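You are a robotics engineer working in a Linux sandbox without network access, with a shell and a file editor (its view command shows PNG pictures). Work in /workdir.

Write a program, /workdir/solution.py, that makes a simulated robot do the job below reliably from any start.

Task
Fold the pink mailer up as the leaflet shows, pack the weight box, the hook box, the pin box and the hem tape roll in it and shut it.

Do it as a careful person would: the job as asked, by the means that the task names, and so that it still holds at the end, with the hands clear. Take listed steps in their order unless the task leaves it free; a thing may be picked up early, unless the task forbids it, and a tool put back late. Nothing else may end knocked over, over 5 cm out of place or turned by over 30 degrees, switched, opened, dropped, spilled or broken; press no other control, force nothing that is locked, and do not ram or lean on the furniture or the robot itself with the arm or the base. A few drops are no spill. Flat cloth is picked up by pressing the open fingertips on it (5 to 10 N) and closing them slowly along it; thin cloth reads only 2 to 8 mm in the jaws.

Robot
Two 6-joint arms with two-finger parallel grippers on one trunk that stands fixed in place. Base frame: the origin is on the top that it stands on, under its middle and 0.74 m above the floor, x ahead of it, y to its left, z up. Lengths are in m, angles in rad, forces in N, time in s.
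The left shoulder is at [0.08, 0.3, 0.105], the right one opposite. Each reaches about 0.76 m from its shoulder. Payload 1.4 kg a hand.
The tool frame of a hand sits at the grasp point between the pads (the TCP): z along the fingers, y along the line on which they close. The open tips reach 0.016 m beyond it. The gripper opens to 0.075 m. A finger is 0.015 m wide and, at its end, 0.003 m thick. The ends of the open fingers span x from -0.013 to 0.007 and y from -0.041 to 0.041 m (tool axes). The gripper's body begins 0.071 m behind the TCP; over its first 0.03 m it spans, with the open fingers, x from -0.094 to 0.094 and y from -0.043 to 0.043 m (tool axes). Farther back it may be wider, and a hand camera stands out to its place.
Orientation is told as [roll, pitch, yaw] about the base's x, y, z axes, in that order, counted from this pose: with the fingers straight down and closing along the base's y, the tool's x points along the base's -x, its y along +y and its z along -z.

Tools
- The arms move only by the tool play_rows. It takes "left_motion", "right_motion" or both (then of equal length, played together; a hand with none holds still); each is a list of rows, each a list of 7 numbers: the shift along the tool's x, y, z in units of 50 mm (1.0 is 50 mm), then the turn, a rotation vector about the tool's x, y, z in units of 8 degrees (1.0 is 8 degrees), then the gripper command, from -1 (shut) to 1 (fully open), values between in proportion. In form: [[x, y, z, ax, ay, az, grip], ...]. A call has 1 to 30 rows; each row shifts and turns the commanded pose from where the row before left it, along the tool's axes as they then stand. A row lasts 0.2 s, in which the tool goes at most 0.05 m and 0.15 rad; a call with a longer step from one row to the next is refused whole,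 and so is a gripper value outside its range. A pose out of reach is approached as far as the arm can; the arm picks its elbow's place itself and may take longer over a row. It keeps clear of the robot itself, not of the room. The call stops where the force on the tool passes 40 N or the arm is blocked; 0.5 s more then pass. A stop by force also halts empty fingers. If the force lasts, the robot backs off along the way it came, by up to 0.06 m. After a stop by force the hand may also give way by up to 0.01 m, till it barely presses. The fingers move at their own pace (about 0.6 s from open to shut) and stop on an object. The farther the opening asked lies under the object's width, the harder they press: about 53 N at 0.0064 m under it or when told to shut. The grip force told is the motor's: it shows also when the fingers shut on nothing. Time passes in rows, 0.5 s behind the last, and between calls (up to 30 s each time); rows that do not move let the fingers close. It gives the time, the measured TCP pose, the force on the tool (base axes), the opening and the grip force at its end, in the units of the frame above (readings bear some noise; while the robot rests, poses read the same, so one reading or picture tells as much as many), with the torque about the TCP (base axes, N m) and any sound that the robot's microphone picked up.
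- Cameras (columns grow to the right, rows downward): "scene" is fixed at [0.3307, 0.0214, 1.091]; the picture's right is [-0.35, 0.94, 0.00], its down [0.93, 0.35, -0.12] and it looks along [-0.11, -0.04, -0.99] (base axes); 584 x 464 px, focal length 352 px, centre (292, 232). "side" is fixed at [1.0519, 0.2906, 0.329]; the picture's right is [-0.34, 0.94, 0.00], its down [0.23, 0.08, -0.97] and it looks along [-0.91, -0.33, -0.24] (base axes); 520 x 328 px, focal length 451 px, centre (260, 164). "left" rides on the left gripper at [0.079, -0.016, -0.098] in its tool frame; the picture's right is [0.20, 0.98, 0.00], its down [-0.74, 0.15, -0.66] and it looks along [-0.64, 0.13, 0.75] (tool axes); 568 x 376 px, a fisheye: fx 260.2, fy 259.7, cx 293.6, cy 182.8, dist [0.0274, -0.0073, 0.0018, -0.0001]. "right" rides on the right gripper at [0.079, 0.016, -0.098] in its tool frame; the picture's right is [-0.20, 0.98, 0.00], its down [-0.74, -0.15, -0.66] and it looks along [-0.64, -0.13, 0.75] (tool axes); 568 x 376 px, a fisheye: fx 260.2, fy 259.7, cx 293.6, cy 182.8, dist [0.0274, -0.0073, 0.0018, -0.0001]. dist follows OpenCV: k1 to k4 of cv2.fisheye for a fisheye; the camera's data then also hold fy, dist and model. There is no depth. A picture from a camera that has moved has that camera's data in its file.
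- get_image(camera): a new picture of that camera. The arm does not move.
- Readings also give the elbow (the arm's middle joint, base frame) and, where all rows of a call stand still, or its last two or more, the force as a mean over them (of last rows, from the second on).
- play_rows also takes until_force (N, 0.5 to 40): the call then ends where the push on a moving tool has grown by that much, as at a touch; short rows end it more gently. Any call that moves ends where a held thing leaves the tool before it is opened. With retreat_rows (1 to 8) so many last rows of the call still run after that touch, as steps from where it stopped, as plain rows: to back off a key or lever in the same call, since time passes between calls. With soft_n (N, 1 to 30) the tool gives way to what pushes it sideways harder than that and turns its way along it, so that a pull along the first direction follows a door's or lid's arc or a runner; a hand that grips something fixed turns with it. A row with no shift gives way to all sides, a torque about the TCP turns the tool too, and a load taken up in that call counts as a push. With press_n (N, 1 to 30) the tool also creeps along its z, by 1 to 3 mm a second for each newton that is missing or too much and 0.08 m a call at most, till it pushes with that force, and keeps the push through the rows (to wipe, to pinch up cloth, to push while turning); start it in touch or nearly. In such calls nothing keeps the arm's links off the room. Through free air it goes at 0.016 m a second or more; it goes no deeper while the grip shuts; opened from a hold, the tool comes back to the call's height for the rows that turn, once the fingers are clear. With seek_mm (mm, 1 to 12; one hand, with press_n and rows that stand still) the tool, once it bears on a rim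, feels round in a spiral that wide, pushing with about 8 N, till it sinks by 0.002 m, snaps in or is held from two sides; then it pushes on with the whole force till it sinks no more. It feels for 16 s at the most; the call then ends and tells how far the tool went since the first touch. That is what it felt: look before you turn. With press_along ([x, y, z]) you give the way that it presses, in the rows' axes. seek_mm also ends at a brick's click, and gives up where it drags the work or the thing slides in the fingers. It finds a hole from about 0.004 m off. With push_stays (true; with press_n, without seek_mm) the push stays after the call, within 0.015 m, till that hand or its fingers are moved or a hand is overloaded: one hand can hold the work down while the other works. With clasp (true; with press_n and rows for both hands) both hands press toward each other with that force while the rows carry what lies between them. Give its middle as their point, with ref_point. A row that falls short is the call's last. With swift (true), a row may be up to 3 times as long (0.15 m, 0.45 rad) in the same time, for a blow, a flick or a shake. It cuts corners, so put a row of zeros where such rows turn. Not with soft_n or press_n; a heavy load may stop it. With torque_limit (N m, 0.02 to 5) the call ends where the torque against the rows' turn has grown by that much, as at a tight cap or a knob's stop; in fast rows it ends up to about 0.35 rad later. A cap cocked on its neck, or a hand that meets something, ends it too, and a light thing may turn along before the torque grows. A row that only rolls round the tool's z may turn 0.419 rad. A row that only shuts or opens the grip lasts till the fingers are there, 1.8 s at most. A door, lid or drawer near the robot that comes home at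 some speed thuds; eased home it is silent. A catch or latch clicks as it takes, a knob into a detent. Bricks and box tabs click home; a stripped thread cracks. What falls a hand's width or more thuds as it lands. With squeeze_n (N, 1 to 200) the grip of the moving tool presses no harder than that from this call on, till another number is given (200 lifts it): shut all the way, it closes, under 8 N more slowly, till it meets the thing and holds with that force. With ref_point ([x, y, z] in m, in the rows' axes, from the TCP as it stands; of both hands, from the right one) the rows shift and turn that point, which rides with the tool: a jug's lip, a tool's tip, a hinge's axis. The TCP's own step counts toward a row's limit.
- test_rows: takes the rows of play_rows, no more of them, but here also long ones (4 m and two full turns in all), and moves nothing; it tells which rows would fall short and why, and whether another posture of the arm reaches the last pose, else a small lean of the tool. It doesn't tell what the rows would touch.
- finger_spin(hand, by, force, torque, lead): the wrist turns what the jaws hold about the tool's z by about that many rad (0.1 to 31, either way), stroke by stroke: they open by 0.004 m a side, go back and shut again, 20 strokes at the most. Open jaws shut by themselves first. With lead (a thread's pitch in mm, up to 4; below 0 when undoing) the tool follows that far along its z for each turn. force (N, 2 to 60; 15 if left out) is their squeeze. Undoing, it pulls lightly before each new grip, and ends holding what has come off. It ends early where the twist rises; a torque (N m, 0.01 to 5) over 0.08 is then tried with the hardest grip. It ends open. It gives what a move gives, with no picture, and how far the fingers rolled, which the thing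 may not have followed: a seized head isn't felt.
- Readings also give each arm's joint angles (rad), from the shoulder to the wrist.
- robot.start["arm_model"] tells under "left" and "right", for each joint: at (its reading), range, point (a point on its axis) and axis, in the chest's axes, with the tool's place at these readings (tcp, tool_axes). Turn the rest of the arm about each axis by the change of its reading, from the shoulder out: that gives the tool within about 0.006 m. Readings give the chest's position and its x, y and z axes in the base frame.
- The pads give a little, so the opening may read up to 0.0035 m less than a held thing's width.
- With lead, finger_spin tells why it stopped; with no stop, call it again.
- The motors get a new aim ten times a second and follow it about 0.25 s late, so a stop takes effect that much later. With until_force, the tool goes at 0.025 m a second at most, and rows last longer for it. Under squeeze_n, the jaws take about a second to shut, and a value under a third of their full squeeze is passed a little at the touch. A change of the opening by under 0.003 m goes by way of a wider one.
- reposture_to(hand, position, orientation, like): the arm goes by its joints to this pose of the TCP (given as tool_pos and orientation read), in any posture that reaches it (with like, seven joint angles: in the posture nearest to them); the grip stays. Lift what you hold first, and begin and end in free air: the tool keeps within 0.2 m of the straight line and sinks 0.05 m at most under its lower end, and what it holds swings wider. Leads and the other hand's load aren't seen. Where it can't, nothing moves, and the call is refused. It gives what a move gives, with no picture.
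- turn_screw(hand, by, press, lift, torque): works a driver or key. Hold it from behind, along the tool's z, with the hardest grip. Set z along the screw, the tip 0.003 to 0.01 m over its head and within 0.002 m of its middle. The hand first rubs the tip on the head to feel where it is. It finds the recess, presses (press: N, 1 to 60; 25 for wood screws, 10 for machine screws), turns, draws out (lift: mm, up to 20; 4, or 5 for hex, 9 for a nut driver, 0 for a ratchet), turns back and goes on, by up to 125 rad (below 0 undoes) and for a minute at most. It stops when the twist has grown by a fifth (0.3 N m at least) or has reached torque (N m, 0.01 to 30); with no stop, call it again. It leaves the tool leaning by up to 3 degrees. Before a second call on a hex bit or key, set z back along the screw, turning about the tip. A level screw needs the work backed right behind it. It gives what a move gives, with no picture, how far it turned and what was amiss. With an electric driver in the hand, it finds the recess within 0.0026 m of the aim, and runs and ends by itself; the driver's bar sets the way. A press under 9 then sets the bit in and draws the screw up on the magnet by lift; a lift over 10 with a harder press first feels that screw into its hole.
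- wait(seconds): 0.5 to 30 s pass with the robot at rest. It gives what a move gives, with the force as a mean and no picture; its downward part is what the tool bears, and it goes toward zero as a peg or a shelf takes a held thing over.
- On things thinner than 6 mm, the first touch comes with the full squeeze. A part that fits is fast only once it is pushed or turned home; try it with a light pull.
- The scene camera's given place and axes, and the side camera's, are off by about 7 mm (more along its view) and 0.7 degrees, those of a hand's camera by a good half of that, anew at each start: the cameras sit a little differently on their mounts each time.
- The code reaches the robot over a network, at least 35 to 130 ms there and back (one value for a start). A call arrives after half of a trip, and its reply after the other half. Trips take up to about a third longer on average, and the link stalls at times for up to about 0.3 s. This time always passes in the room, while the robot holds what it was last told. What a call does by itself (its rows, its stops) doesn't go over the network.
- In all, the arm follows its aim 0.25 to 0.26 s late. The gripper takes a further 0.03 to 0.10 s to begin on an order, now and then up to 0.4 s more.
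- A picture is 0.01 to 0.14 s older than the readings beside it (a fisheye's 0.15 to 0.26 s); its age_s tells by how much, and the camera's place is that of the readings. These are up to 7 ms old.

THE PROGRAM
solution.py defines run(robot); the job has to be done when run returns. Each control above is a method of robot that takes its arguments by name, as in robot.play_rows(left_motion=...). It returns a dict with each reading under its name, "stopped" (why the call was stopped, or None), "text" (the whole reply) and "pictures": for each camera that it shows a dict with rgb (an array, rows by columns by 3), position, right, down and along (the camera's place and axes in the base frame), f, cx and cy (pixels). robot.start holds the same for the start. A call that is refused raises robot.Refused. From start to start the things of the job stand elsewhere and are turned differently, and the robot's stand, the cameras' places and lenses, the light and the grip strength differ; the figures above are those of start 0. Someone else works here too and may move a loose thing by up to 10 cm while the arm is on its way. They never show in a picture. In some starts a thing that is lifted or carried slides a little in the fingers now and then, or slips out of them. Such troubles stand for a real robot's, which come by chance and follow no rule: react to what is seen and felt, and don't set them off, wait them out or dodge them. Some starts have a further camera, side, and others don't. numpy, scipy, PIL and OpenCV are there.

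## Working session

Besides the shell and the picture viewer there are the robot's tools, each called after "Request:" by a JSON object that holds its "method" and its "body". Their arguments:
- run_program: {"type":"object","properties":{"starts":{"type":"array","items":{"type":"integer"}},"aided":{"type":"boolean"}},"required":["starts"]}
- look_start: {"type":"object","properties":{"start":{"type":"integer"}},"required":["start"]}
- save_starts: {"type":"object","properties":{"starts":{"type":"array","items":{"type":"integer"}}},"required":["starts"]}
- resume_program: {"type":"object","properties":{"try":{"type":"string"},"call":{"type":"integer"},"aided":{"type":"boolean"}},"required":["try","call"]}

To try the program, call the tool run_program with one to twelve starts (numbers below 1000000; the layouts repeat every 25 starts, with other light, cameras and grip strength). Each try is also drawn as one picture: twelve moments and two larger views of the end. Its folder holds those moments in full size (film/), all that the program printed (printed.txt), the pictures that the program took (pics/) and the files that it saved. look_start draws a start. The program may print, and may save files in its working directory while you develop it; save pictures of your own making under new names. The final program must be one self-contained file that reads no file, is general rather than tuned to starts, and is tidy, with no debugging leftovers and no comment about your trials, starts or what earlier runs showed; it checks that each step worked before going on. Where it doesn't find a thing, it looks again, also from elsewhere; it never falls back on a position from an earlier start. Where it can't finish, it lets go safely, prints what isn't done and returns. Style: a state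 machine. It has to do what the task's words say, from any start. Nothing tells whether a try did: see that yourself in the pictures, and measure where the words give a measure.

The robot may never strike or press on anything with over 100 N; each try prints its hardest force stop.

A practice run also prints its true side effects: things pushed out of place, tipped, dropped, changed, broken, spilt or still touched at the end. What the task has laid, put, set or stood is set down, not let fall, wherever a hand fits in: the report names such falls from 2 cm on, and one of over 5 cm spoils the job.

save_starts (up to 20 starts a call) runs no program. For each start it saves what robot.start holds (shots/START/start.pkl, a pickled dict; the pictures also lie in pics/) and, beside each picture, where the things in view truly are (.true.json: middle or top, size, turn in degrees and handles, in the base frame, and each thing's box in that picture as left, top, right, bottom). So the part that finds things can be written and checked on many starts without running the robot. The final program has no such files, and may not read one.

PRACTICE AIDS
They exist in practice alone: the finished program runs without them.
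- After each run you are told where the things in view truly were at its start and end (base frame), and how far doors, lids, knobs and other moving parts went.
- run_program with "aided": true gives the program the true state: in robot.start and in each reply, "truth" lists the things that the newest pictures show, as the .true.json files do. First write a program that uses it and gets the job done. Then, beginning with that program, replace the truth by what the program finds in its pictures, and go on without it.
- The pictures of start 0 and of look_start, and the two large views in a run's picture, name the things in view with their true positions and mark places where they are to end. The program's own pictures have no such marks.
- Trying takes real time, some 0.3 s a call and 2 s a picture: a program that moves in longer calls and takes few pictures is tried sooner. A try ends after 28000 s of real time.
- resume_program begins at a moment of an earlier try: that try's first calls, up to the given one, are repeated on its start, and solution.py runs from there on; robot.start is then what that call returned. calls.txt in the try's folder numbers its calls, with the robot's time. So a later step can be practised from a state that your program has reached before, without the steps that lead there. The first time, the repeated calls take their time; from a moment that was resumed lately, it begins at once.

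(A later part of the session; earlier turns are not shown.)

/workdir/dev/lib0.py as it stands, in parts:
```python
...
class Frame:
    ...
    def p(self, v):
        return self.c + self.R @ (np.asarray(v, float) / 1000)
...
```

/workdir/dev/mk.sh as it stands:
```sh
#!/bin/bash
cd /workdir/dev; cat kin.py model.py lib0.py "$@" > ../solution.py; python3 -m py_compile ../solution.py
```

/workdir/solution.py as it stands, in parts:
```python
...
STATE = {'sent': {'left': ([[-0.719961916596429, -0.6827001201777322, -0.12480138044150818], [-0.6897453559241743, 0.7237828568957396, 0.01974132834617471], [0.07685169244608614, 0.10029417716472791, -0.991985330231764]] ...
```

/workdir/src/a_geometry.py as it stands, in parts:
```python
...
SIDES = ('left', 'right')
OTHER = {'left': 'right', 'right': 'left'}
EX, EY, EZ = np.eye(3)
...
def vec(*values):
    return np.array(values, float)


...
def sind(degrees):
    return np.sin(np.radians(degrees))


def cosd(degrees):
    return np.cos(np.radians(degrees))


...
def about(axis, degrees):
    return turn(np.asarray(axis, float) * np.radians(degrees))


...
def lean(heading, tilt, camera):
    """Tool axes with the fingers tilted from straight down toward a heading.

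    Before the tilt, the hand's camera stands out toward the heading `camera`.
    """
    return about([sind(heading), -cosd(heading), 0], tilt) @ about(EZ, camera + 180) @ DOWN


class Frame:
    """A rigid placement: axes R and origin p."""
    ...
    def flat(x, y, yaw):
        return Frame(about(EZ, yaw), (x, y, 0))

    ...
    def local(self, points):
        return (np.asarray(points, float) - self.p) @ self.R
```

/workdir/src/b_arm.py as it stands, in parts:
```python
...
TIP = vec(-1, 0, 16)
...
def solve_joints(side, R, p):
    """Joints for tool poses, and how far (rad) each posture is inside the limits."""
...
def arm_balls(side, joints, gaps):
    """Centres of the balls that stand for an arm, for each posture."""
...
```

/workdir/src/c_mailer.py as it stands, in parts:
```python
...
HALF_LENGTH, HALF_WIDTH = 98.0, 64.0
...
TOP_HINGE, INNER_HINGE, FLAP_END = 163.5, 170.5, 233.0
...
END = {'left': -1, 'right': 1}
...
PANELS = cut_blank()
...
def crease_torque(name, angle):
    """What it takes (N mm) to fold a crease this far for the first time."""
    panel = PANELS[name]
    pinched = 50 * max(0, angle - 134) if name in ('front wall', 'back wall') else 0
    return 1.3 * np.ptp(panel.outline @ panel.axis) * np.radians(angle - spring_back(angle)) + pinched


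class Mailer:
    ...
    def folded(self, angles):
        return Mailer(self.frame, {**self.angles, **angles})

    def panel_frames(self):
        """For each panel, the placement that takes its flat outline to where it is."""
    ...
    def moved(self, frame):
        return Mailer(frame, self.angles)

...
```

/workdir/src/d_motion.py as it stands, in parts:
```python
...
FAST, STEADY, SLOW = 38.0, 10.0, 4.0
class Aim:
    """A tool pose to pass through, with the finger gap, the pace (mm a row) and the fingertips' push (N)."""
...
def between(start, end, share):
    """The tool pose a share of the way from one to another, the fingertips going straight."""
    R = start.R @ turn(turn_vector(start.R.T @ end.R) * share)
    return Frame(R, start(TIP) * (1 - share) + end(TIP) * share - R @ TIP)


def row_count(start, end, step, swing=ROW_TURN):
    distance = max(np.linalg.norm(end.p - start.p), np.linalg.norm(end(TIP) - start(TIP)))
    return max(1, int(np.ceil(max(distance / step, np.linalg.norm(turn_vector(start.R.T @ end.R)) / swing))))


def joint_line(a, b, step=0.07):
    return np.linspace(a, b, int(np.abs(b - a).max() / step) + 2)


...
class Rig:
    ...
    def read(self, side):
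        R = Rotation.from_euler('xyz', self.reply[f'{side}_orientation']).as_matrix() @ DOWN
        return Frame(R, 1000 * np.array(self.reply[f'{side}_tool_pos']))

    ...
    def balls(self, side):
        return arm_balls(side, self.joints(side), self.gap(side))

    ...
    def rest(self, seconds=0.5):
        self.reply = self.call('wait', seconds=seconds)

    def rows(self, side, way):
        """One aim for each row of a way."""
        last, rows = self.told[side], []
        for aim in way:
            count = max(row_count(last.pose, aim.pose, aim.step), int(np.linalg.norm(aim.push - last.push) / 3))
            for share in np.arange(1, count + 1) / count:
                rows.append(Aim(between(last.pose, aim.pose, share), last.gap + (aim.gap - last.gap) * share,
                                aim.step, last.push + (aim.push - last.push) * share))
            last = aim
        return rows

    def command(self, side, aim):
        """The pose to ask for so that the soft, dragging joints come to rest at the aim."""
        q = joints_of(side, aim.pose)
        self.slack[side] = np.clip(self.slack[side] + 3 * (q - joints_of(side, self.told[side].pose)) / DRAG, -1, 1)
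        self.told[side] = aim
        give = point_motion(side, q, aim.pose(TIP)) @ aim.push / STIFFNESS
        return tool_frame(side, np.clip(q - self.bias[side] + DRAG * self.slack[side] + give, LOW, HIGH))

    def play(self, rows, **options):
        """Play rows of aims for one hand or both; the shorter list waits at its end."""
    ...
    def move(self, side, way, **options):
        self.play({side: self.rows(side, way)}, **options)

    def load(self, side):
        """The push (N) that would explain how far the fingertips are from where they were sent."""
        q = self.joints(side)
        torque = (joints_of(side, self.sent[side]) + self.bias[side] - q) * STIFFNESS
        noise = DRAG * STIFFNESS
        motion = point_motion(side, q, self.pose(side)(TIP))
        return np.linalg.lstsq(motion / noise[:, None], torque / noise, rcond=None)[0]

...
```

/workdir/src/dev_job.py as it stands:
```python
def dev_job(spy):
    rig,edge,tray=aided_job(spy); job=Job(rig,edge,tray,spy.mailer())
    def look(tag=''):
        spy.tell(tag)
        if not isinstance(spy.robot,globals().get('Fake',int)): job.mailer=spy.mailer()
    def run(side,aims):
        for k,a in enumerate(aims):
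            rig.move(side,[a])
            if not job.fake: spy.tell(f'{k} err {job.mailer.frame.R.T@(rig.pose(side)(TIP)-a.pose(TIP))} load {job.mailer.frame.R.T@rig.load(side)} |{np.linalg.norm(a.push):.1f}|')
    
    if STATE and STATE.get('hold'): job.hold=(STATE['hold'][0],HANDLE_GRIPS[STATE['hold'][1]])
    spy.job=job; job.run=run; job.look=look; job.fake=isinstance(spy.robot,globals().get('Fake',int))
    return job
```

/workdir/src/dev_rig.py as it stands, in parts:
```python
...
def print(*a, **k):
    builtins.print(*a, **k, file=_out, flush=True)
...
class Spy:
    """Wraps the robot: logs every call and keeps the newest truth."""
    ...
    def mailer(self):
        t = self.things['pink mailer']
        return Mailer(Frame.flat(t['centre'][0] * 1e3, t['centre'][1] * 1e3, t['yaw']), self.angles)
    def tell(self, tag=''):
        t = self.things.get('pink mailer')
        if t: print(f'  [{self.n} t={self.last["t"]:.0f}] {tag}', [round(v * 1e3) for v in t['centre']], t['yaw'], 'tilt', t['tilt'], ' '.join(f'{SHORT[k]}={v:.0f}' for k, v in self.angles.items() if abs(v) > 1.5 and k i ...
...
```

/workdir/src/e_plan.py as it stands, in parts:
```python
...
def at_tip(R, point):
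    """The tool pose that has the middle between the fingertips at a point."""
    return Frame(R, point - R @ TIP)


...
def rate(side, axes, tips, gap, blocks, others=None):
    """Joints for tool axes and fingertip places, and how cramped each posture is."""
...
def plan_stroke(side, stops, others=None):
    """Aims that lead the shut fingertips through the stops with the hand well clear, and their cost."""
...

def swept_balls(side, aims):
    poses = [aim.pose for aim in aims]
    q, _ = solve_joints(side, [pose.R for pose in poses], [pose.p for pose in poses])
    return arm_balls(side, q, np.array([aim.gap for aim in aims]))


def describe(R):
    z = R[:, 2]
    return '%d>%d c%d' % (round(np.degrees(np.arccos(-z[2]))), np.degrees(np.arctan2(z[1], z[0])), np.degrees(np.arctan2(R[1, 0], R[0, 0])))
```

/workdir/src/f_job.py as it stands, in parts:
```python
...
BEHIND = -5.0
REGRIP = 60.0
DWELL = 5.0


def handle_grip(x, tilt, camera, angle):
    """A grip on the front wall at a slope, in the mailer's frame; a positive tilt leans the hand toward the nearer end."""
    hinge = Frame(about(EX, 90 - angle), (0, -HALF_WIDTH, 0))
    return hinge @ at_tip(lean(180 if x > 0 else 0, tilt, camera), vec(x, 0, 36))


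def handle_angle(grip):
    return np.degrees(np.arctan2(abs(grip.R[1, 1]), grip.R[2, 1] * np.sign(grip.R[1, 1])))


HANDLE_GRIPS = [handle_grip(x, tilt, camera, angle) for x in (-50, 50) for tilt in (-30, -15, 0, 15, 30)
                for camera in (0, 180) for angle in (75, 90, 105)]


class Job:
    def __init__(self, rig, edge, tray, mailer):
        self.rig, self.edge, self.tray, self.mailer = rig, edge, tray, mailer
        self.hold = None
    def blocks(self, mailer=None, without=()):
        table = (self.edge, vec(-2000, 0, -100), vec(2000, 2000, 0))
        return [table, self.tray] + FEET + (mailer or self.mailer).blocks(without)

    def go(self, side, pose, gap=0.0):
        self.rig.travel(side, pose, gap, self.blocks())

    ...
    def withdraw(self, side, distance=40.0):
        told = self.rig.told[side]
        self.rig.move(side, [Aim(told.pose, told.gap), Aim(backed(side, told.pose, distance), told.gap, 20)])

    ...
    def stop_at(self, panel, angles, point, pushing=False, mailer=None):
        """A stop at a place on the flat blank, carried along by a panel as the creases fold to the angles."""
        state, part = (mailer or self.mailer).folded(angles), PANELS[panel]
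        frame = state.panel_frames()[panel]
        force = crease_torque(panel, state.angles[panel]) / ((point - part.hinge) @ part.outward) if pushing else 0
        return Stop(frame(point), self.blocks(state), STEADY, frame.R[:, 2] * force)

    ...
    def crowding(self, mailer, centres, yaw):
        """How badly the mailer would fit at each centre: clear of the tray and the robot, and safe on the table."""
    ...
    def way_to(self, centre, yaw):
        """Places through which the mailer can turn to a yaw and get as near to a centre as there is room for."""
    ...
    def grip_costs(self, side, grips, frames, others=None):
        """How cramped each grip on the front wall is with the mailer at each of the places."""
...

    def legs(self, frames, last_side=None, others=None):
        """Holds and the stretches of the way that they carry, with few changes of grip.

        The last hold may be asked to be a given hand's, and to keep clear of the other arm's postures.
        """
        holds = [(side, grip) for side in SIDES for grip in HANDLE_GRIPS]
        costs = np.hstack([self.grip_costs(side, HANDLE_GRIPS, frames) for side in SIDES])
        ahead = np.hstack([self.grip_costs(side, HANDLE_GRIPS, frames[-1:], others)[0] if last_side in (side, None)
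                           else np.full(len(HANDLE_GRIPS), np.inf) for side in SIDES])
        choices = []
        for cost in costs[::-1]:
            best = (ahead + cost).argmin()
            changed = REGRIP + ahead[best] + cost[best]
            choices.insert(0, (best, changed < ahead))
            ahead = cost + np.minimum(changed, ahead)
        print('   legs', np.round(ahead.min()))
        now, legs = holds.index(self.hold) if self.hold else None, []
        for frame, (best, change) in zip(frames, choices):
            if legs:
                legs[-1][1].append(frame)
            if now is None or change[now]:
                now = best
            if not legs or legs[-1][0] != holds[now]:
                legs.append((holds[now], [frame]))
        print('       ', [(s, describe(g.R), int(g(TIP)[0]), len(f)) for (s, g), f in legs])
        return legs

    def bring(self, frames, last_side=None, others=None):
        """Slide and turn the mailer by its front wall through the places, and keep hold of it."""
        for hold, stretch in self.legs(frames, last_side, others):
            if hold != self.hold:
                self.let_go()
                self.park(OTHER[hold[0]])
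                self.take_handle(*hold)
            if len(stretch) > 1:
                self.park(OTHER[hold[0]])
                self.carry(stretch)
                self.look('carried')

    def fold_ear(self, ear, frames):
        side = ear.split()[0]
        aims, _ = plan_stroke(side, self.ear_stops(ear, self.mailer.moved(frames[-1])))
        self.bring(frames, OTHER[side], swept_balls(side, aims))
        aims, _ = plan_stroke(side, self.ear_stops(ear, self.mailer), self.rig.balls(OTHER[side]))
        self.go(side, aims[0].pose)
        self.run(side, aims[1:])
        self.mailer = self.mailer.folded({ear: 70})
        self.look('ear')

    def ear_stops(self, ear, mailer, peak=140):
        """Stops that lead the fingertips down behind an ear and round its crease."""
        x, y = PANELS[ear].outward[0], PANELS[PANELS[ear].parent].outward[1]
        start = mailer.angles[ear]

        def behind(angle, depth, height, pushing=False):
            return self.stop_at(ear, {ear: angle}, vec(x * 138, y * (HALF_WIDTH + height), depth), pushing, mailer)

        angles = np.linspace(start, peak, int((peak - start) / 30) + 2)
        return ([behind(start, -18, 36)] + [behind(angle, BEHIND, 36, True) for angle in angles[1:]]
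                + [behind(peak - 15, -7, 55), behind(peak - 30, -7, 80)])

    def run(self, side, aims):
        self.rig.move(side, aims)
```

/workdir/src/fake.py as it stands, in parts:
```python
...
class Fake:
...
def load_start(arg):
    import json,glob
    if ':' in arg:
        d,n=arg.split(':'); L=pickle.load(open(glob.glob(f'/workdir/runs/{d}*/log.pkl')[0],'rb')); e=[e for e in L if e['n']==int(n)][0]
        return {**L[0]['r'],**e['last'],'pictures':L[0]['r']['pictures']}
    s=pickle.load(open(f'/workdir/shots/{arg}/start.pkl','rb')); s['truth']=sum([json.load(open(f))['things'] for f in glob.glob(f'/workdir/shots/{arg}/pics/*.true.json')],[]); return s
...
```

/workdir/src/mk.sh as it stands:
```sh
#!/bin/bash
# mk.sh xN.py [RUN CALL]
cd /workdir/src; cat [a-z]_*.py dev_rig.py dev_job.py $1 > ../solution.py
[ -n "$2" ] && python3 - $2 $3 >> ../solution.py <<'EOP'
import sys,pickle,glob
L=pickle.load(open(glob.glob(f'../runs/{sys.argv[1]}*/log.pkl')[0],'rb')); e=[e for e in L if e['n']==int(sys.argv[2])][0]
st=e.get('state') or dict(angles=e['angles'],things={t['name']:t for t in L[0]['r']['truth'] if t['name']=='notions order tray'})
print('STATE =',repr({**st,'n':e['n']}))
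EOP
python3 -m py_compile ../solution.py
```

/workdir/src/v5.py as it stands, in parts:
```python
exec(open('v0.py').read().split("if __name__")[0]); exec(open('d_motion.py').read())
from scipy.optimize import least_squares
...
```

View /workdir/runs/037_start0/film.png

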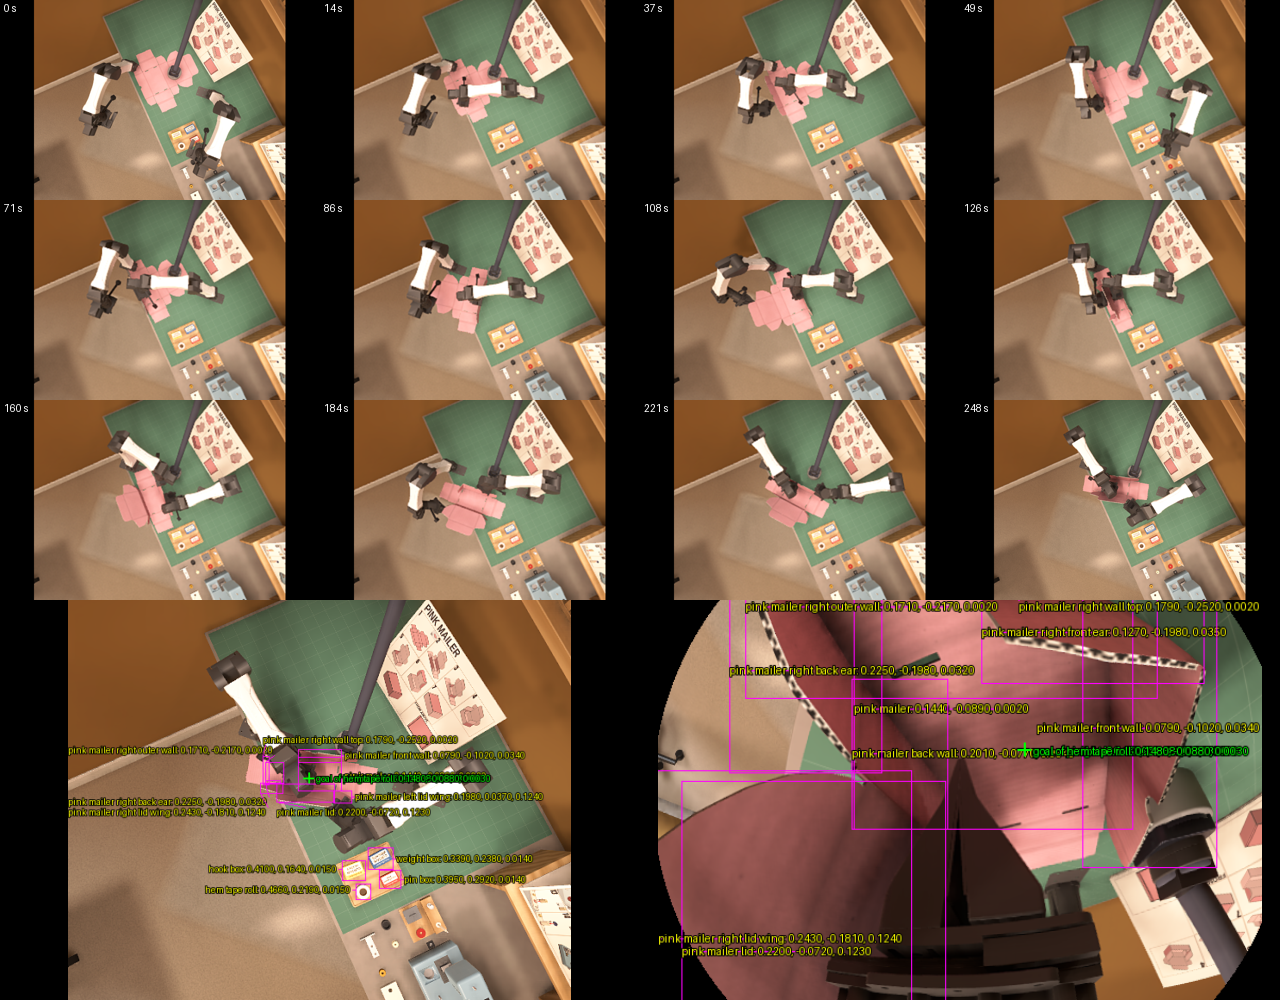

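```bash
cd /workdir/src
python3 - <<'E'
import re
s=open('f_job.py').read()
a=s.index("    def fold_ear(self")
s=s[:a]+'''    def fold_ear(self, ear, frames):
        side = ear.split()[0]
        aims, _ = plan_stroke(side, self.ear_stops(ear, self.mailer.moved(frames[-1])))
        self.bring(frames, OTHER[side], swept_balls(side, aims))
        aims, _ = plan_stroke(side, self.ear_stops(ear, self.mailer), self.rig.balls(OTHER[side]))
        self.go(side, aims[0].pose)
        self.run(side, aims[1:-2])
        self.rig.rest(2)
        self.run(side, aims[-2:])
        self.mailer = self.mailer.folded({ear: 78})
        self.look('ear')

    def ear_stops(self, ear, mailer, peak=140):
        """Stops that lead the fingertips down behind an ear and round its crease, low enough not to tip its wall."""
        x, y = PANELS[ear].outward[0], PANELS[PANELS[ear].parent].outward[1]
        start = mailer.angles[ear]

        def behind(angle, depth, height, pushing=False):
            return self.stop_at(ear, {ear: angle}, vec(x * 139, y * (HALF_WIDTH + height), depth), pushing, mailer)

        angles = np.linspace(start, peak, int((peak - start) / 30) + 2)
        pushes = [behind(angle, BEHIND, np.interp(angle, (70, 120), (15, 34)), True) for angle in angles[1:]]
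        return [behind(start, -18, 25)] + pushes + [behind(peak - 15, -7, 55), behind(peak - 30, -7, 80)]

    def flap_stroke(self, side, mailer, y, sway, camera):
        """For each stage of rolling in a side flap: the mailer's state and the working hand's aim."""
        outer, top, inner = (f'{side} {part}' for part in ('outer wall', 'wall top', 'inner wall'))
        end, stages = END[side], []
        for roll, wall, curl, along, depth, tilt, gap, height in FLAP_STAGES:
            pivot = vec(-end * HALF_LENGTH, 0, 0)
            R = about(EY, -end * roll)
            state = mailer.moved(mailer.frame @ Frame(R, pivot - R @ pivot)).folded({outer: wall, top: curl, inner: curl})
            frames = state.panel_frames()
            leading = mailer.frame.local(frames[inner](vec(end * (INNER_HINGE + along), y, depth)))
            force = crease_torque(inner, curl) / along if curl > 0 else 0
            push = frames[inner].R[:, 2] * force
            if height:
                span = leading - mailer.frame.local(frames[outer](vec(end * (HALF_LENGTH + height), y, -2)))
                tilt, gap = np.degrees(np.arctan2(span[2], -end * span[0])), np.linalg.norm(span) - 4
                torque = crease_torque(outer, wall) - force * (along + 65 * cosd(2 * curl))
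                push = push + frames[outer].R[:, 2] * max(0, torque) / height
            axes = lean(90 + 90 * end, tilt, camera) @ about(EY, sway)
            tip = leading + vec(end * cosd(tilt), 0, -sind(tilt)) * (gap / 2 + 2) + axes[:, 2] * 3
            stages.append((state, Aim(mailer.frame @ at_tip(axes, tip), gap, STEADY, push)))
        return stages

    def plan_flap(self, side, mailer, others=None):
        best = None
        moving = [f'{side} {part}' for part in ('outer wall', 'wall top', 'inner wall', 'front ear', 'back ear')]
        for y in (-20, 0, 20):
            for sway in (-30, -15, 0, 15, 30):
                for camera in (-90, 90):
                    stages = self.flap_stroke(side, mailer, y, sway, camera)
                    costs = [rate(side, aim.pose.R[None], aim.pose(TIP)[None], aim.gap, self.blocks(state, moving), others)[1][0]
                             for state, aim in stages]
                    cost = sum(costs) + (sway / 10) ** 2 + (y / 12) ** 2
                    if best is None or cost < best[0]:
                        best = cost, stages, (y, sway, camera), costs
        print('   flap', side, np.round(best[0]), best[2], np.round(best[3]))
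        return best[1], best[0]

    def fold_flap(self, side, frames):
        holder = OTHER[side]
        stages, _ = self.plan_flap(side, self.mailer.moved(frames[-1]))
        self.bring(frames, holder, swept_balls(side, [aim for _, aim in stages]), (90,))
        stages, _ = self.plan_flap(side, self.mailer, self.rig.balls(holder))
        self.go(side, stages[0][1].pose)
        for state, aim in stages:
            hold = Aim(state.frame @ self.hold[1], 0, STEADY, -aim.push * (1, 1, 0))
            self.together({side: aim, holder: hold})
        pose = stages[-1][1].pose
        for gap, sink in ((12, 0), (9.5, 0), (9.5, 4), (9.5, 8), (9.5, 12), (30, 4)):
            self.together({side: Aim(Frame(p=-EZ * sink) @ pose, gap, SLOW), holder: Aim(hold.pose, 0)})
        self.withdraw(side, 70)
        self.look('flap')

    def together(self, aims):
        self.rig.play(self.rig.paired_rows(aims))

    def run(self, side, aims):
        self.rig.move(side, aims)
'''
s=s.replace('''DWELL = 5.0
''','''DWELL = 5.0

# Rolling in a side flap. Each stage gives the box's roll, the outer wall's angle, the angle of the two creases
# beyond it and the leading finger's place on the inner wall (along, depth); then either the hand's tilt and gap,
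# or how far up the outer wall the trailing finger bears.
FLAP_STAGES = [
    (0, 0, 0, 95, 60, 55, 0, 0),
    (9, -4, 0, 92, -24, 55, 0, 0),
    (9, -4, 0, 50, -22, 55, 0, 0),
    (6, 12, 6, 48, -9, 55, 0, 0),
    (0, 33, 14, 46, -3, 55, 0, 0),
    (0, 50, 26, 45, -2, 55, 20, 0),
    (0, 52, 40, 45, -2, 55, 58, 0),
    (0, 68, 44, 45, -2, 0, 0, 38),
    (0, 90, 46, 45, -2, 0, 0, 40),
    (0, 90, 60, 43, -2, 0, 0, 38),
    (0, 90, 73, 40, -2, 0, 0, 34),
    (0, 90, 84, 36, -2, 0, 0, 30),
]
''')
s=s.replace("def legs(self, frames, last_side=None, others=None):","def legs(self, frames, last_side, others, angles):")
s=s.replace('''        choices = []
        for cost in costs[::-1]:''','''        costs[:, [round(handle_angle(grip)) not in angles for _, grip in holds]] = np.inf
        choices = []
        for cost in costs[::-1]:''')
s=s.replace("def bring(self, frames, last_side=None, others=None):","def bring(self, frames, last_side=None, others=None, angles=(75, 90)):")
s=s.replace("self.legs(frames, last_side, others):","self.legs(frames, last_side, others, angles):")
open('f_job.py','w').write(s)
s=open('d_motion.py').read()
a=s.index("    def rows(self, side, way):"); b=s.index("    def command(")
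s=s[:a]+'''    def rows(self, side, way):
        """One aim for each row of a way."""
        return [row for last, aim in zip([self.told[side]] + way, way) for row in blend(last, aim, rows_needed(last, aim))]

    def paired_rows(self, aims):
        """Rows that bring both hands to their aims at the same time."""
        count = max(rows_needed(self.told[side], aim) for side, aim in aims.items())
        return {side: blend(self.told[side], aim, count) for side, aim in aims.items()}

'''+s[b:]
s=s.replace('''def joint_line(a, b''','''def rows_needed(last, aim):
    return max(row_count(last.pose, aim.pose, aim.step), int(np.linalg.norm(aim.push - last.push) / 3))


def blend(last, aim, count):
    return [Aim(between(last.pose, aim.pose, share), last.gap + (aim.gap - last.gap) * share, aim.step,
                last.push + (aim.push - last.push) * share) for share in np.arange(1, count + 1) / count]


def joint_line(a, b''')
open('d_motion.py','w').write(s)
s=open('dev_job.py').read()
s=s.replace("    \n    if STATE",'''    def together(aims):
        rig.play(rig.paired_rows(aims)); side=next(iter(aims)); a=aims[side]; R=job.mailer.frame.R.T
        spy.tell(f'err {R@(rig.pose(side)(TIP)-a.pose(TIP))} load {R@rig.load(side)} ff {R@a.push} gap {a.gap:.0f}/{rig.gap(side):.1f}')
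    job.together=together
    if STATE''')
open('dev_job.py','w').write(s)
E
cat > x6.py <<'E'
def main(spy):
    job=dev_job(spy); job.look()
    job.fold_ear('right back ear',[job.mailer.frame])
    job.fold_ear('left front ear',[job.mailer.frame])
    job.fold_ear('left back ear',[job.mailer.frame])
    if job.fake:
        for x in (200,230,260):
            for y in (-160,-130,-100):
                print(x,y,end=''); job.plan_flap('left',job.mailer.moved(Frame.flat(x,y,270)))
    job.fold_flap('left',job.way_to(vec(230,-130),270))
E
./mk.sh x6.py 037 73 && python3 fake.py 037:73 | cut -c1-200
```

```text
  [73 t=177]  [239, -80, 2] -90.0 tilt 0 fw=75 bw=80 lfe=-10 lbe=-29 rfe=74 rbe=-29
   stroke right 9 0 3 0 0 0 0 0 0 0 60>105 c87 | 48>108 c90 | 36>112 c92 | 36>90 c97
   legs 0.0
        [('left', '33>24 c171', -50, 1)]
   stroke right 9 0 3 0 0 0 0 0 0 0 60>105 c87 | 48>108 c90 | 36>112 c92 | 36>90 c97
   FAKE: robot gap 50, table gap -19
   FAKE: robot gap 50, table gap -9
  [83 t=194] ear [239, -80, 2] -90.0 tilt 0 fw=75 bw=80 lfe=-10 lbe=-29 rfe=74 rbe=-29
   stroke left 9 0 1 0 0 0 0 0 0 0 36>-67 c3 | 36>-45 c6 | 36>-67 c23 | 36>-90 c19 | 48>-108 c13
   legs 0.0
        [('right', '0>0 c0', 50, 1)]
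   gap 0.0
   stroke left 6 0 2 0 0 0 0 1 0 0 36>-67 c-146 | 48>-72 c-166
  [99 t=225] ear [239, -80, 2] -90.0 tilt 0 fw=75 bw=80 lfe=-10 lbe=-29 rfe=74 rbe=-29
   stroke left 11 0 3 0 0 0 0 0 0 0 48>-108 c166 | 48>-90 c154 | 48>-90 c130 | 48>-90 c98
   legs 0.0
        [('right', '0>0 c0', 50, 1)]
   stroke left 12 0 3 0 0 0 0 0 0 0 48>-108 c166 | 48>-90 c154 | 48>-90 c130 | 48>-90 c98
  [109 t=241] ear [239, -80, 2] -90.0 tilt 0 fw=75 bw=80 lfe=-10 lbe=-29 rfe=74 rbe=-29
200 -160   flap left 0.0 (0, 0, -90) [0. 0. 0. 0. 0. 0. 0. 0. 0. 0. 0. 0.]
200 -130   flap left 16.0 (20, -15, -90) [4. 5. 2. 0. 0. 0. 0. 0. 0. 0. 0. 0.]
200 -100   flap left 98.0 (20, -15, -90) [46. 45.  2.  0.  0.  0.  0.  0.  0.  0.  0.  0.]
230 -160   flap left 3.0 (0, 0, -90) [0. 3. 0. 0. 0. 0. 0. 0. 0. 0. 0. 0.]
230 -130   flap left 5.0 (20, -15, -90) [0. 0. 0. 0. 0. 0. 0. 0. 0. 0. 0. 0.]
230 -100   flap left 28.0 (20, -15, -90) [12. 10.  0.  0.  0.  0.  0.  0.  0.  0.  0.  0.]
260 -160   flap left 2.0 (0, -15, -90) [0. 0. 0. 0. 0. 0. 0. 0. 0. 0. 0. 0.]
260 -130   flap left 2.0 (0, -15, -90) [0. 0. 0. 0. 0. 0. 0. 0. 0. 0. 0. 0.]
260 -100   flap left 7.0 (20, -15, -90) [0. 1. 1. 0. 0. 0. 0. 0. 0. 0. 0. 0.]
   way 3 [(230, -110, 1)]
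   flap left 13.0 (20, -15, -90) [5. 3. 0. 0. 0. 0. 0. 0. 0. 0. 0. 0.]
   legs 25.0
        [('right', '0>0 c0', 50, 2)]
  [111 t=246] carried [239, -80, 2] -90.0 tilt 0 fw=75 bw=80 lfe=-10 lbe=-29 rfe=74 rbe=-29
   flap left 62.0 (0, 0, -90) [ 5. 17.  7.  0.  0.  0.  0.  0.  2. 12. 15.  5.]
  [113 t=249] err [ 0.5 -0.5  1.7] load [ 0.8  0.7 -1. ] ff [0. 0. 0.] gap 0/0.0 [239, -80, 2] -90.0 tilt 0 fw=75 bw=80 lfe=-10 lbe=-29 rfe=74 rbe=-29
   FAKE: robot gap 16, table gap 32
  [114 t=251] err [ 2.5 -3.6 -0.1] load [ 0.2  0.8 -0.6] ff [0. 0. 0.] gap 0/0.0 [239, -80, 2] -90.0 tilt 0 fw=75 bw=80 lfe=-10 lbe=-29 rfe=74 rbe=-29
  [115 t=252] err [ 1.1 -2.2  1.2] load [ 0.8  0.7 -1. ] ff [0. 0. 0.] gap 0/0.0 [239, -80, 2] -90.0 tilt 0 fw=75 bw=80 lfe=-10 lbe=-29 rfe=74 rbe=-29
  [116 t=254] err [2.  1.  6.2] load [ 1.8  0.6 -1.5] ff [ 0.2 -0.   0.3] gap 0/0.0 [239, -80, 2] -90.0 tilt 0 fw=75 bw=80 lfe=-10 lbe=-29 rfe=74 rbe=-29
  [117 t=255] err [3.6 3.  8.8] load [ 2.3  0.5 -1.8] ff [0.7 0.  0.4] gap 0/0.0 [239, -80, 2] -90.0 tilt 0 fw=75 bw=80 lfe=-10 lbe=-29 rfe=74 rbe=-29
  [118 t=257] err [3.7 2.2 4.2] load [ 2.3  0.4 -1.8] ff [ 1.1  0.  -0.2] gap 20/20.0 [239, -80, 2] -90.0 tilt 0 fw=75 bw=80 lfe=-10 lbe=-29 rfe=74 rbe=-29
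  [119 t=258] err [-0.1 -3.1 -4.2] load [ 1.8  0.4 -1.6] ff [ 1.1 -0.  -1. ] gap 58/58.0 [239, -80, 2] -90.0 tilt 0 fw=75 bw=80 lfe=-10 lbe=-29 rfe=74 rbe=-29
  [120 t=260] err [ 0.2 -3.3 -3.9] load [ 1.4  0.4 -1.3] ff [ 1.5  0.  -1.2] gap 61/61.2 [239, -80, 2] -90.0 tilt 0 fw=75 bw=80 lfe=-10 lbe=-29 rfe=74 rbe=-29
   FAKE: robot gap 19, table gap 85
  [121 t=261] err [ 4.1 -0.9  0.5] load [ 1.   0.3 -2. ] ff [ 1.7 -0.  -1.7] gap 59/58.6 [239, -80, 2] -90.0 tilt 0 fw=75 bw=80 lfe=-10 lbe=-29 rfe=74 rbe=-29
   FAKE: robot gap 8, table gap 113
  [122 t=262] err [9.9 0.4 1.4] load [ 0.4  0.3 -1.9] ff [ 2.  -0.  -1.9] gap 46/46.1 [239, -80, 2] -90.0 tilt 0 fw=75 bw=80 lfe=-10 lbe=-29 rfe=74 rbe=-29
   FAKE: robot gap -4, table gap 117
  [123 t=263] err [20.1  2.2  3. ] load [ 0.1  0.3 -1.7] ff [ 3.   0.  -1.5] gap 32/31.5 [239, -80, 2] -90.0 tilt 0 fw=75 bw=80 lfe=-10 lbe=-29 rfe=74 rbe=-29
   FAKE: robot gap -3, table gap 117
  [124 t=264] err [29.9  4.5 11. ] load [ 0.3  0.3 -1.8] ff [ 4.5  0.  -0.7] gap 17/17.4 [239, -80, 2] -90.0 tilt 0 fw=75 bw=80 lfe=-10 lbe=-29 rfe=74 rbe=-29
  [125 t=265] err [ 0.3 -1.7  4.4] load [ 0.1  0.2 -1.8] ff [0. 0. 0.] gap 12/12.0 [239, -80, 2] -90.0 tilt 0 fw=75 bw=80 lfe=-10 lbe=-29 rfe=74 rbe=-29
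  [126 t=266] err [ 0.3 -1.7  4.4] load [ 0.1  0.2 -1.8] ff [0. 0. 0.] gap 10/9.5 [239, -80, 2] -90.0 tilt 0 fw=75 bw=80 lfe=-10 lbe=-29 rfe=74 rbe=-29
  [127 t=266] err [-0.4 -2.3  0.4] load [ 0.1  0.2 -1.7] ff [0. 0. 0.] gap 10/9.5 [239, -80, 2] -90.0 tilt 0 fw=75 bw=80 lfe=-10 lbe=-29 rfe=74 rbe=-29
  [128 t=267] err [-0.8 -2.7 -1.4] load [ 0.   0.3 -1.7] ff [0. 0. 0.] gap 10/9.5 [239, -80, 2] -90.0 tilt 0 fw=75 bw=80 lfe=-10 lbe=-29 rfe=74 rbe=-29
  [129 t=268] err [-0.8 -2.7 -1.4] load [ 0.   0.3 -1.7] ff [0. 0. 0.] gap 10/9.5 [239, -80, 2] -90.0 tilt 0 fw=75 bw=80 lfe=-10 lbe=-29 rfe=74 rbe=-29
  [130 t=269] err [ 2.  -0.6  8.7] load [ 0.1  0.3 -1.8] ff [0. 0. 0.] gap 30/30.0 [239, -80, 2] -90.0 tilt 0 fw=75 bw=80 lfe=-10 lbe=-29 rfe=74 rbe=-29
   FAKE: robot gap 13, table gap 115
  [131 t=271] flap [239, -80, 2] -90.0 tilt 0 fw=75 bw=80 lfe=-10 lbe=-29 rfe=74 rbe=-29
robot time 271 cpu 12.7
```

```bash
cd /workdir/src; python3 - <<'E'
s=open('f_job.py').read()
s=s.replace('''    (0, 90, 60, 43, -2, 0, 0, 38),
    (0, 90, 73, 40, -2, 0, 0, 34),
    (0, 90, 84, 36, -2, 0, 0, 30),''','''    (0, 90, 60, 42, -2, 0, 0, 40),
    (0, 90, 73, 36, -2, 0, 0, 39),
    (0, 90, 84, 30, -2, 0, 0, 37),''')
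s=s.replace("for x in (-50, 50) for tilt in (-30, -15, 0, 15, 30)","for x in (-50, 50) for tilt in (-30, -15, 0, 15, 30)")
s=s.replace('''                for camera in (0, 180) for angle in (75, 90, 105)]''','''                for camera in (0, 180) for angle in (75, 90, 105)] + [handle_grip(x, tilt, 0 if x > 0 else 180, 90) for x in (-70, 70) for tilt in (-15, 0, 15, 30)]''')
s=s.replace("self.bring(frames, holder, swept_balls(side, [aim for _, aim in stages]), (90,))","self.bring(frames, holder, swept_balls(side, [aim for _, aim in stages], 10), (90,))")
open('f_job.py','w').write(s)
s=open('e_plan.py').read()
s=s.replace('''def swept_balls(side, aims):
    poses = [aim.pose for aim in aims]
    q, _ = solve_joints(side, [pose.R for pose in poses], [pose.p for pose in poses])
    return arm_balls(side, q, np.array([aim.gap for aim in aims]))''','''def swept_balls(side, aims, give=0.0):
    """The arm at each aim, and beyond it by `give` mm for each newton of its push."""
    q, _ = solve_joints(side, [aim.pose.R for aim in aims], [aim.pose.p for aim in aims])
    return arm_balls(side, q, np.array([aim.gap for aim in aims])) + give * np.array([aim.push for aim in aims])[:, None]''')
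open('e_plan.py','w').write(s)
E
./mk.sh x6.py 037 73; cat > t.py <<'E'
import sys
sys.argv=sys.argv[:1]+[];exec(open('fake.py').read().split("if __name__")[0])
from multiprocessing import Pool
import builtins
f=Fake(load_start('037:73')); job=dev_job(Spy(f)); 
def print(*a,**k): pass
base=job.mailer.folded({'front wall':90,'back wall':85,**{f'{a} {b} ear':80 for a in SIDES for b in ('front','back')}})
def one(a):
    side,x,y,yaw=a
    m=base if side=='left' else base.folded({'left outer wall':90,'left wall top':90,'left inner wall':90})
    job.mailer=m; fr=Frame.flat(x,y,yaw)
    cr=job.crowding(m,vec(x,y,0)[None],yaw)[0]
    if cr>40: return a,999,cr,0,0,''
    st,c=job.plan_flap(side,m.moved(fr))
    if c>60: return a,999,cr,c,0,''
    G=[g for g in HANDLE_GRIPS if round(handle_angle(g))==90]
    h=job.grip_costs(OTHER[side],G,[fr],swept_balls(side,[a for _,a in st],10))[0]; g=G[h.argmin()]
    return a,cr+c+h.min(),cr,c,h.min(),describe(g.R)+' x%d'%g(TIP)[0]
for side,ys in (('left',range(-170,-40,30)),('right',range(-90,70,30))):
    A=[(side,x,y,yaw) for x in (190,220,250,280) for y in ys for yaw in (240,255,270,285,300)]
    with Pool(8) as p: R=p.map(one,A)
    for r in sorted(R,key=lambda r:r[1])[:12]: builtins.print(r[0],*[round(v) for v in r[1:5]],r[5])
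E
nproc; time OMP_NUM_THREADS=1 OPENBLAS_NUM_THREADS=1 python3 t.py
```

```text
2
('left', 190, -50, 240) 18 0 18 1 30>180 c0 x50
('left', 250, -80, 270) 18 0 18 1 30>180 c0 x50
('left', 220, -50, 255) 21 0 11 10 30>180 c0 x50
('left', 190, -50, 255) 26 0 14 11 15>180 c0 x70
('left', 190, -80, 240) 26 0 18 8 30>180 c0 x50
('left', 250, -50, 270) 26 0 26 0 30>180 c0 x50
('left', 220, -80, 240) 28 0 18 10 15>180 c0 x70
('left', 280, -80, 270) 28 21 7 1 30>180 c0 x50
('left', 250, -110, 270) 30 21 6 4 30>180 c0 x50
('left', 250, -80, 255) 30 1 14 16 15>180 c0 x70
('left', 250, -80, 240) 34 9 18 7 30>180 c0 x50
('left', 250, -110, 285) 36 1 34 0 30>180 c0 x50
('right', 190, 60, 300) 3 0 2 1 30>0 c180 x-50
('right', 220, 30, 285) 3 0 2 1 30>0 c180 x-50
('right', 280, 30, 285) 3 0 2 1 30>0 c180 x-50
('right', 280, 60, 285) 3 0 2 1 30>0 c180 x-50
('right', 250, 30, 285) 3 0 2 1 30>0 c180 x-50
('right', 250, 0, 285) 3 0 2 1 30>0 c180 x-50
('right', 220, 60, 300) 3 0 2 1 30>0 c180 x-50
('right', 220, 0, 285) 3 0 2 1 30>0 c180 x-50
('right', 280, 0, 285) 3 0 2 1 30>0 c180 x-50
('right', 190, 30, 300) 3 0 3 1 30>0 c180 x-50
('right', 250, 60, 300) 3 0 3 1 30>0 c180 x-50
('right', 280, 30, 270) 4 0 3 0 30>0 c180 x-50
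real	0m36.892s
user	1m11.637s
sys	0m0.609s
```

```bash
cd /workdir/src; cat > x6.py <<'E'
def main(spy):
    job=dev_job(spy); job.look()
    job.fold_ear('right back ear',[job.mailer.frame])
    job.fold_ear('left front ear',job.way_to(vec(250,-75),270))
    job.fold_ear('left back ear',[job.mailer.frame])
    job.fold_flap('left',[job.mailer.frame])
E
sed -i 's/if not isinstance(spy.robot,globals().get(.Fake.,int)): job.mailer=spy.mailer()/if not job.fake: job.mailer=spy.mailer()/' dev_job.py
sed -i "s/spy.tell(f'err {R@(rig.pose(side)/job.fake or spy.tell(f'err {R@(rig.pose(side)/" dev_job.py
./mk.sh x6.py 037 73 && python3 fake.py 037:73 | cut -c1-160
```

```text
  [73 t=177]  [239, -80, 2] -90.0 tilt 0 fw=75 bw=80 lfe=-10 lbe=-29 rfe=74 rbe=-29
   stroke right 9 0 3 0 0 0 0 0 0 0 60>105 c87 | 48>108 c90 | 36>112 c92 | 36>90 c97
   legs 0.0
        [('left', '33>24 c171', -50, 1)]
   stroke right 9 0 3 0 0 0 0 0 0 0 60>105 c87 | 48>108 c90 | 36>112 c92 | 36>90 c97
   FAKE: robot gap 50, table gap -19
   FAKE: robot gap 50, table gap -9
  [83 t=194] ear [239, -80, 2] -90.0 tilt 0 fw=75 bw=80 lfe=-10 lbe=-29 rfe=74 rbe=-29
   way 0 [(250, -75, 0)]
   stroke left 9 1 1 0 0 0 0 0 0 0 36>-67 c23 | 36>-45 c27 | 36>-67 c23 | 36>-90 c19 | 48>-108 c13
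   legs 0.0
        [('left', '33>24 c171', -50, 2), ('right', '15>90 c0', 50, 1)]
  [85 t=199] carried [239, -80, 2] -90.0 tilt 0 fw=75 bw=80 lfe=-10 lbe=-29 rfe=74 rbe=-29
   gap 0.0
   stroke left 9 0 1 0 0 0 0 0 0 0 24>-59 c2 | 36>-45 c27 | 36>-67 c23 | 36>-90 c19 | 48>-108 c13
  [101 t=234] ear [239, -80, 2] -90.0 tilt 0 fw=75 bw=80 lfe=-10 lbe=-29 rfe=74 rbe=-29
   stroke left 12 0 3 0 0 0 0 0 0 0 48>-108 c166 | 48>-90 c154 | 48>-90 c130 | 48>-90 c98
   legs 0.0
        [('right', '15>90 c0', 50, 1)]
   stroke left 12 0 3 0 0 0 0 0 0 0 48>-108 c166 | 48>-90 c154 | 48>-90 c130 | 48>-90 c98
  [112 t=255] ear [239, -80, 2] -90.0 tilt 0 fw=75 bw=80 lfe=-10 lbe=-29 rfe=74 rbe=-29
   flap left 18.0 (0, 0, -90) [2. 9. 7. 0. 0. 0. 0. 0. 0. 0. 0. 0.]
   legs 1.0
        [('right', '30>180 c0', 50, 1)]
   gap 0.0
   flap left 18.0 (0, 0, -90) [2. 9. 7. 0. 0. 0. 0. 0. 0. 0. 0. 0.]
  [137 t=290] flap [239, -80, 2] -90.0 tilt 0 fw=75 bw=80 lfe=-10 lbe=-29 rfe=74 rbe=-29
robot time 290 cpu 11.5
```

Request:
{"method": "resume_program", "body": {"try": "037_start0", "call": 73, "aided": true}}

```text
start 0: the program ran to its end; ended at 298 s after 63 calls; force stops 0; side effects: hem mailer front is still touched; picture: runs/038_start0/film.png
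truly, at the start (base frame, m): pink mailer middle [0.092, -0.106, 0.002], turned 45.0 degrees; weight box middle [0.339, 0.238, 0.014], turned -42.0 degrees; pink mailer inside top [0.089, -0.103, 0.003], turned 45.0 degrees; hook box middle [0.41, 0.164, 0.015], turned -49.0 degrees; pin box middle [0.395, 0.292, 0.014], turned -44.0 degrees; hem tape roll middle [0.466, 0.219, 0.015], turned -46.0 degrees; notions order tray middle [0.402, 0.228, 0.005], turned -46.0 degrees; bobbin cover middle [0.481, 0.403, 0.018], turned 45.0 degrees; thread guide post middle [0.431, 0.445, 0.027], turned 45.0 degrees; bobbin case middle [0.544, 0.332, 0.007], turned 45.0 degrees; pin rack middle [0.484, 0.442, 0.009], turned 45.0 degrees; spool felt middle [0.528, 0.45, 0.015], turned 45.0 degrees; spool pin middle [0.481, 0.495, 0.051], turned 45.0 degrees; wound bobbin middle [0.594, 0.382, 0.006], turned 45.0 degrees; hem guide middle [0.629, 0.31, 0.008], turned 45.0 degrees; pink mailer right front ear middle [0.247, -0.086, 0.002], turned to -0.0 degrees (shut 90.0, open 0.0)
truly, at the end (base frame, m): pink mailer middle [0.247, -0.074, 0.002], turned -92.0 degrees; weight box middle [0.339, 0.238, 0.014], turned -42.0 degrees; pink mailer inside top [0.251, -0.075, 0.003], turned -92.0 degrees; hook box middle [0.41, 0.164, 0.015], turned -49.0 degrees; pin box middle [0.395, 0.292, 0.014], turned -44.0 degrees; hem tape roll middle [0.466, 0.219, 0.015], turned -46.0 degrees; pink mailer front wall middle [0.184, -0.072, 0.034], turned to 92.2 degrees (shut 90.0, open 0.0); pink mailer right front ear middle [0.208, -0.176, 0.032], turned to 73.4 degrees (shut 90.0, open 0.0); pink mailer left front ear middle [0.215, 0.028, 0.032], turned to 76.2 degrees (shut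 90.0, open 0.0); pink mailer left outer wall middle [0.251, 0.056, 0.002], turned to -0.0 degrees (shut 90.0, open 0.0); pink mailer right back ear middle [0.287, -0.175, 0.038], turned to 81.3 degrees (shut 90.0, open 0.0); pink mailer left back ear middle [0.317, 0.047, 0.033], turned to 8.3 degrees (shut 90.0, open 0.0); pink mailer right outer wall middle [0.242, -0.205, 0.002], turned to 0.0 degrees (shut 90.0, open 0.0); pink mailer left wall top middle [0.252, 0.092, 0.002], turned to 0.3 degrees (shut 90.0, open 0.0); pink mailer left lid wing middle [0.365, 0.022, 0.12], turned to 56.6 degrees (shut 90.0, open 0.0); pink mailer back wall middle [0.318, -0.077, 0.033], turned to 77.1 degrees (shut 90.0, open 0.0)
truly, parts that move: pink mailer right front ear turns from 90 (shut) to 0 (open) degrees: -0 at the start, -10.5 to 146.9 on the way, 73.4 at the end; pink mailer front wall turns from 90 (shut) to 0 (open) degrees: 86.7 at the start, 72.8 to 92.5 on the way, 92.2 at the end; pink mailer right outer wall turns from 90 (shut) to 0 (open) degrees: 0.2 at the start, -1.6 to 0.4 on the way, 0 at the end; pink mailer right wall top turns from 90 (shut) to 0 (open) degrees: 0 at the start, 0 to 0 on the way, -0 at the end; pink mailer right lid wing turns from 90 (shut) to 0 (open) degrees: 0.8 at the start, 0.7 to 0.8 on the way, 0.7 at the end; pink mailer lid turns from 90 (shut) to 0 (open) degrees: -0.3 at the start, -73.6 to 11 on the way, -38.4 at the end; pink mailer tuck flap turns from 90 (shut) to 0 (open) degrees: 0 at the start, -0.8 to 0 on the way, -0.7 at the end; pink mailer back wall turns from 90 (shut) to 0 (open) degrees: -0 at the start, -0 to 155 on the way, 77.1 at the end
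```

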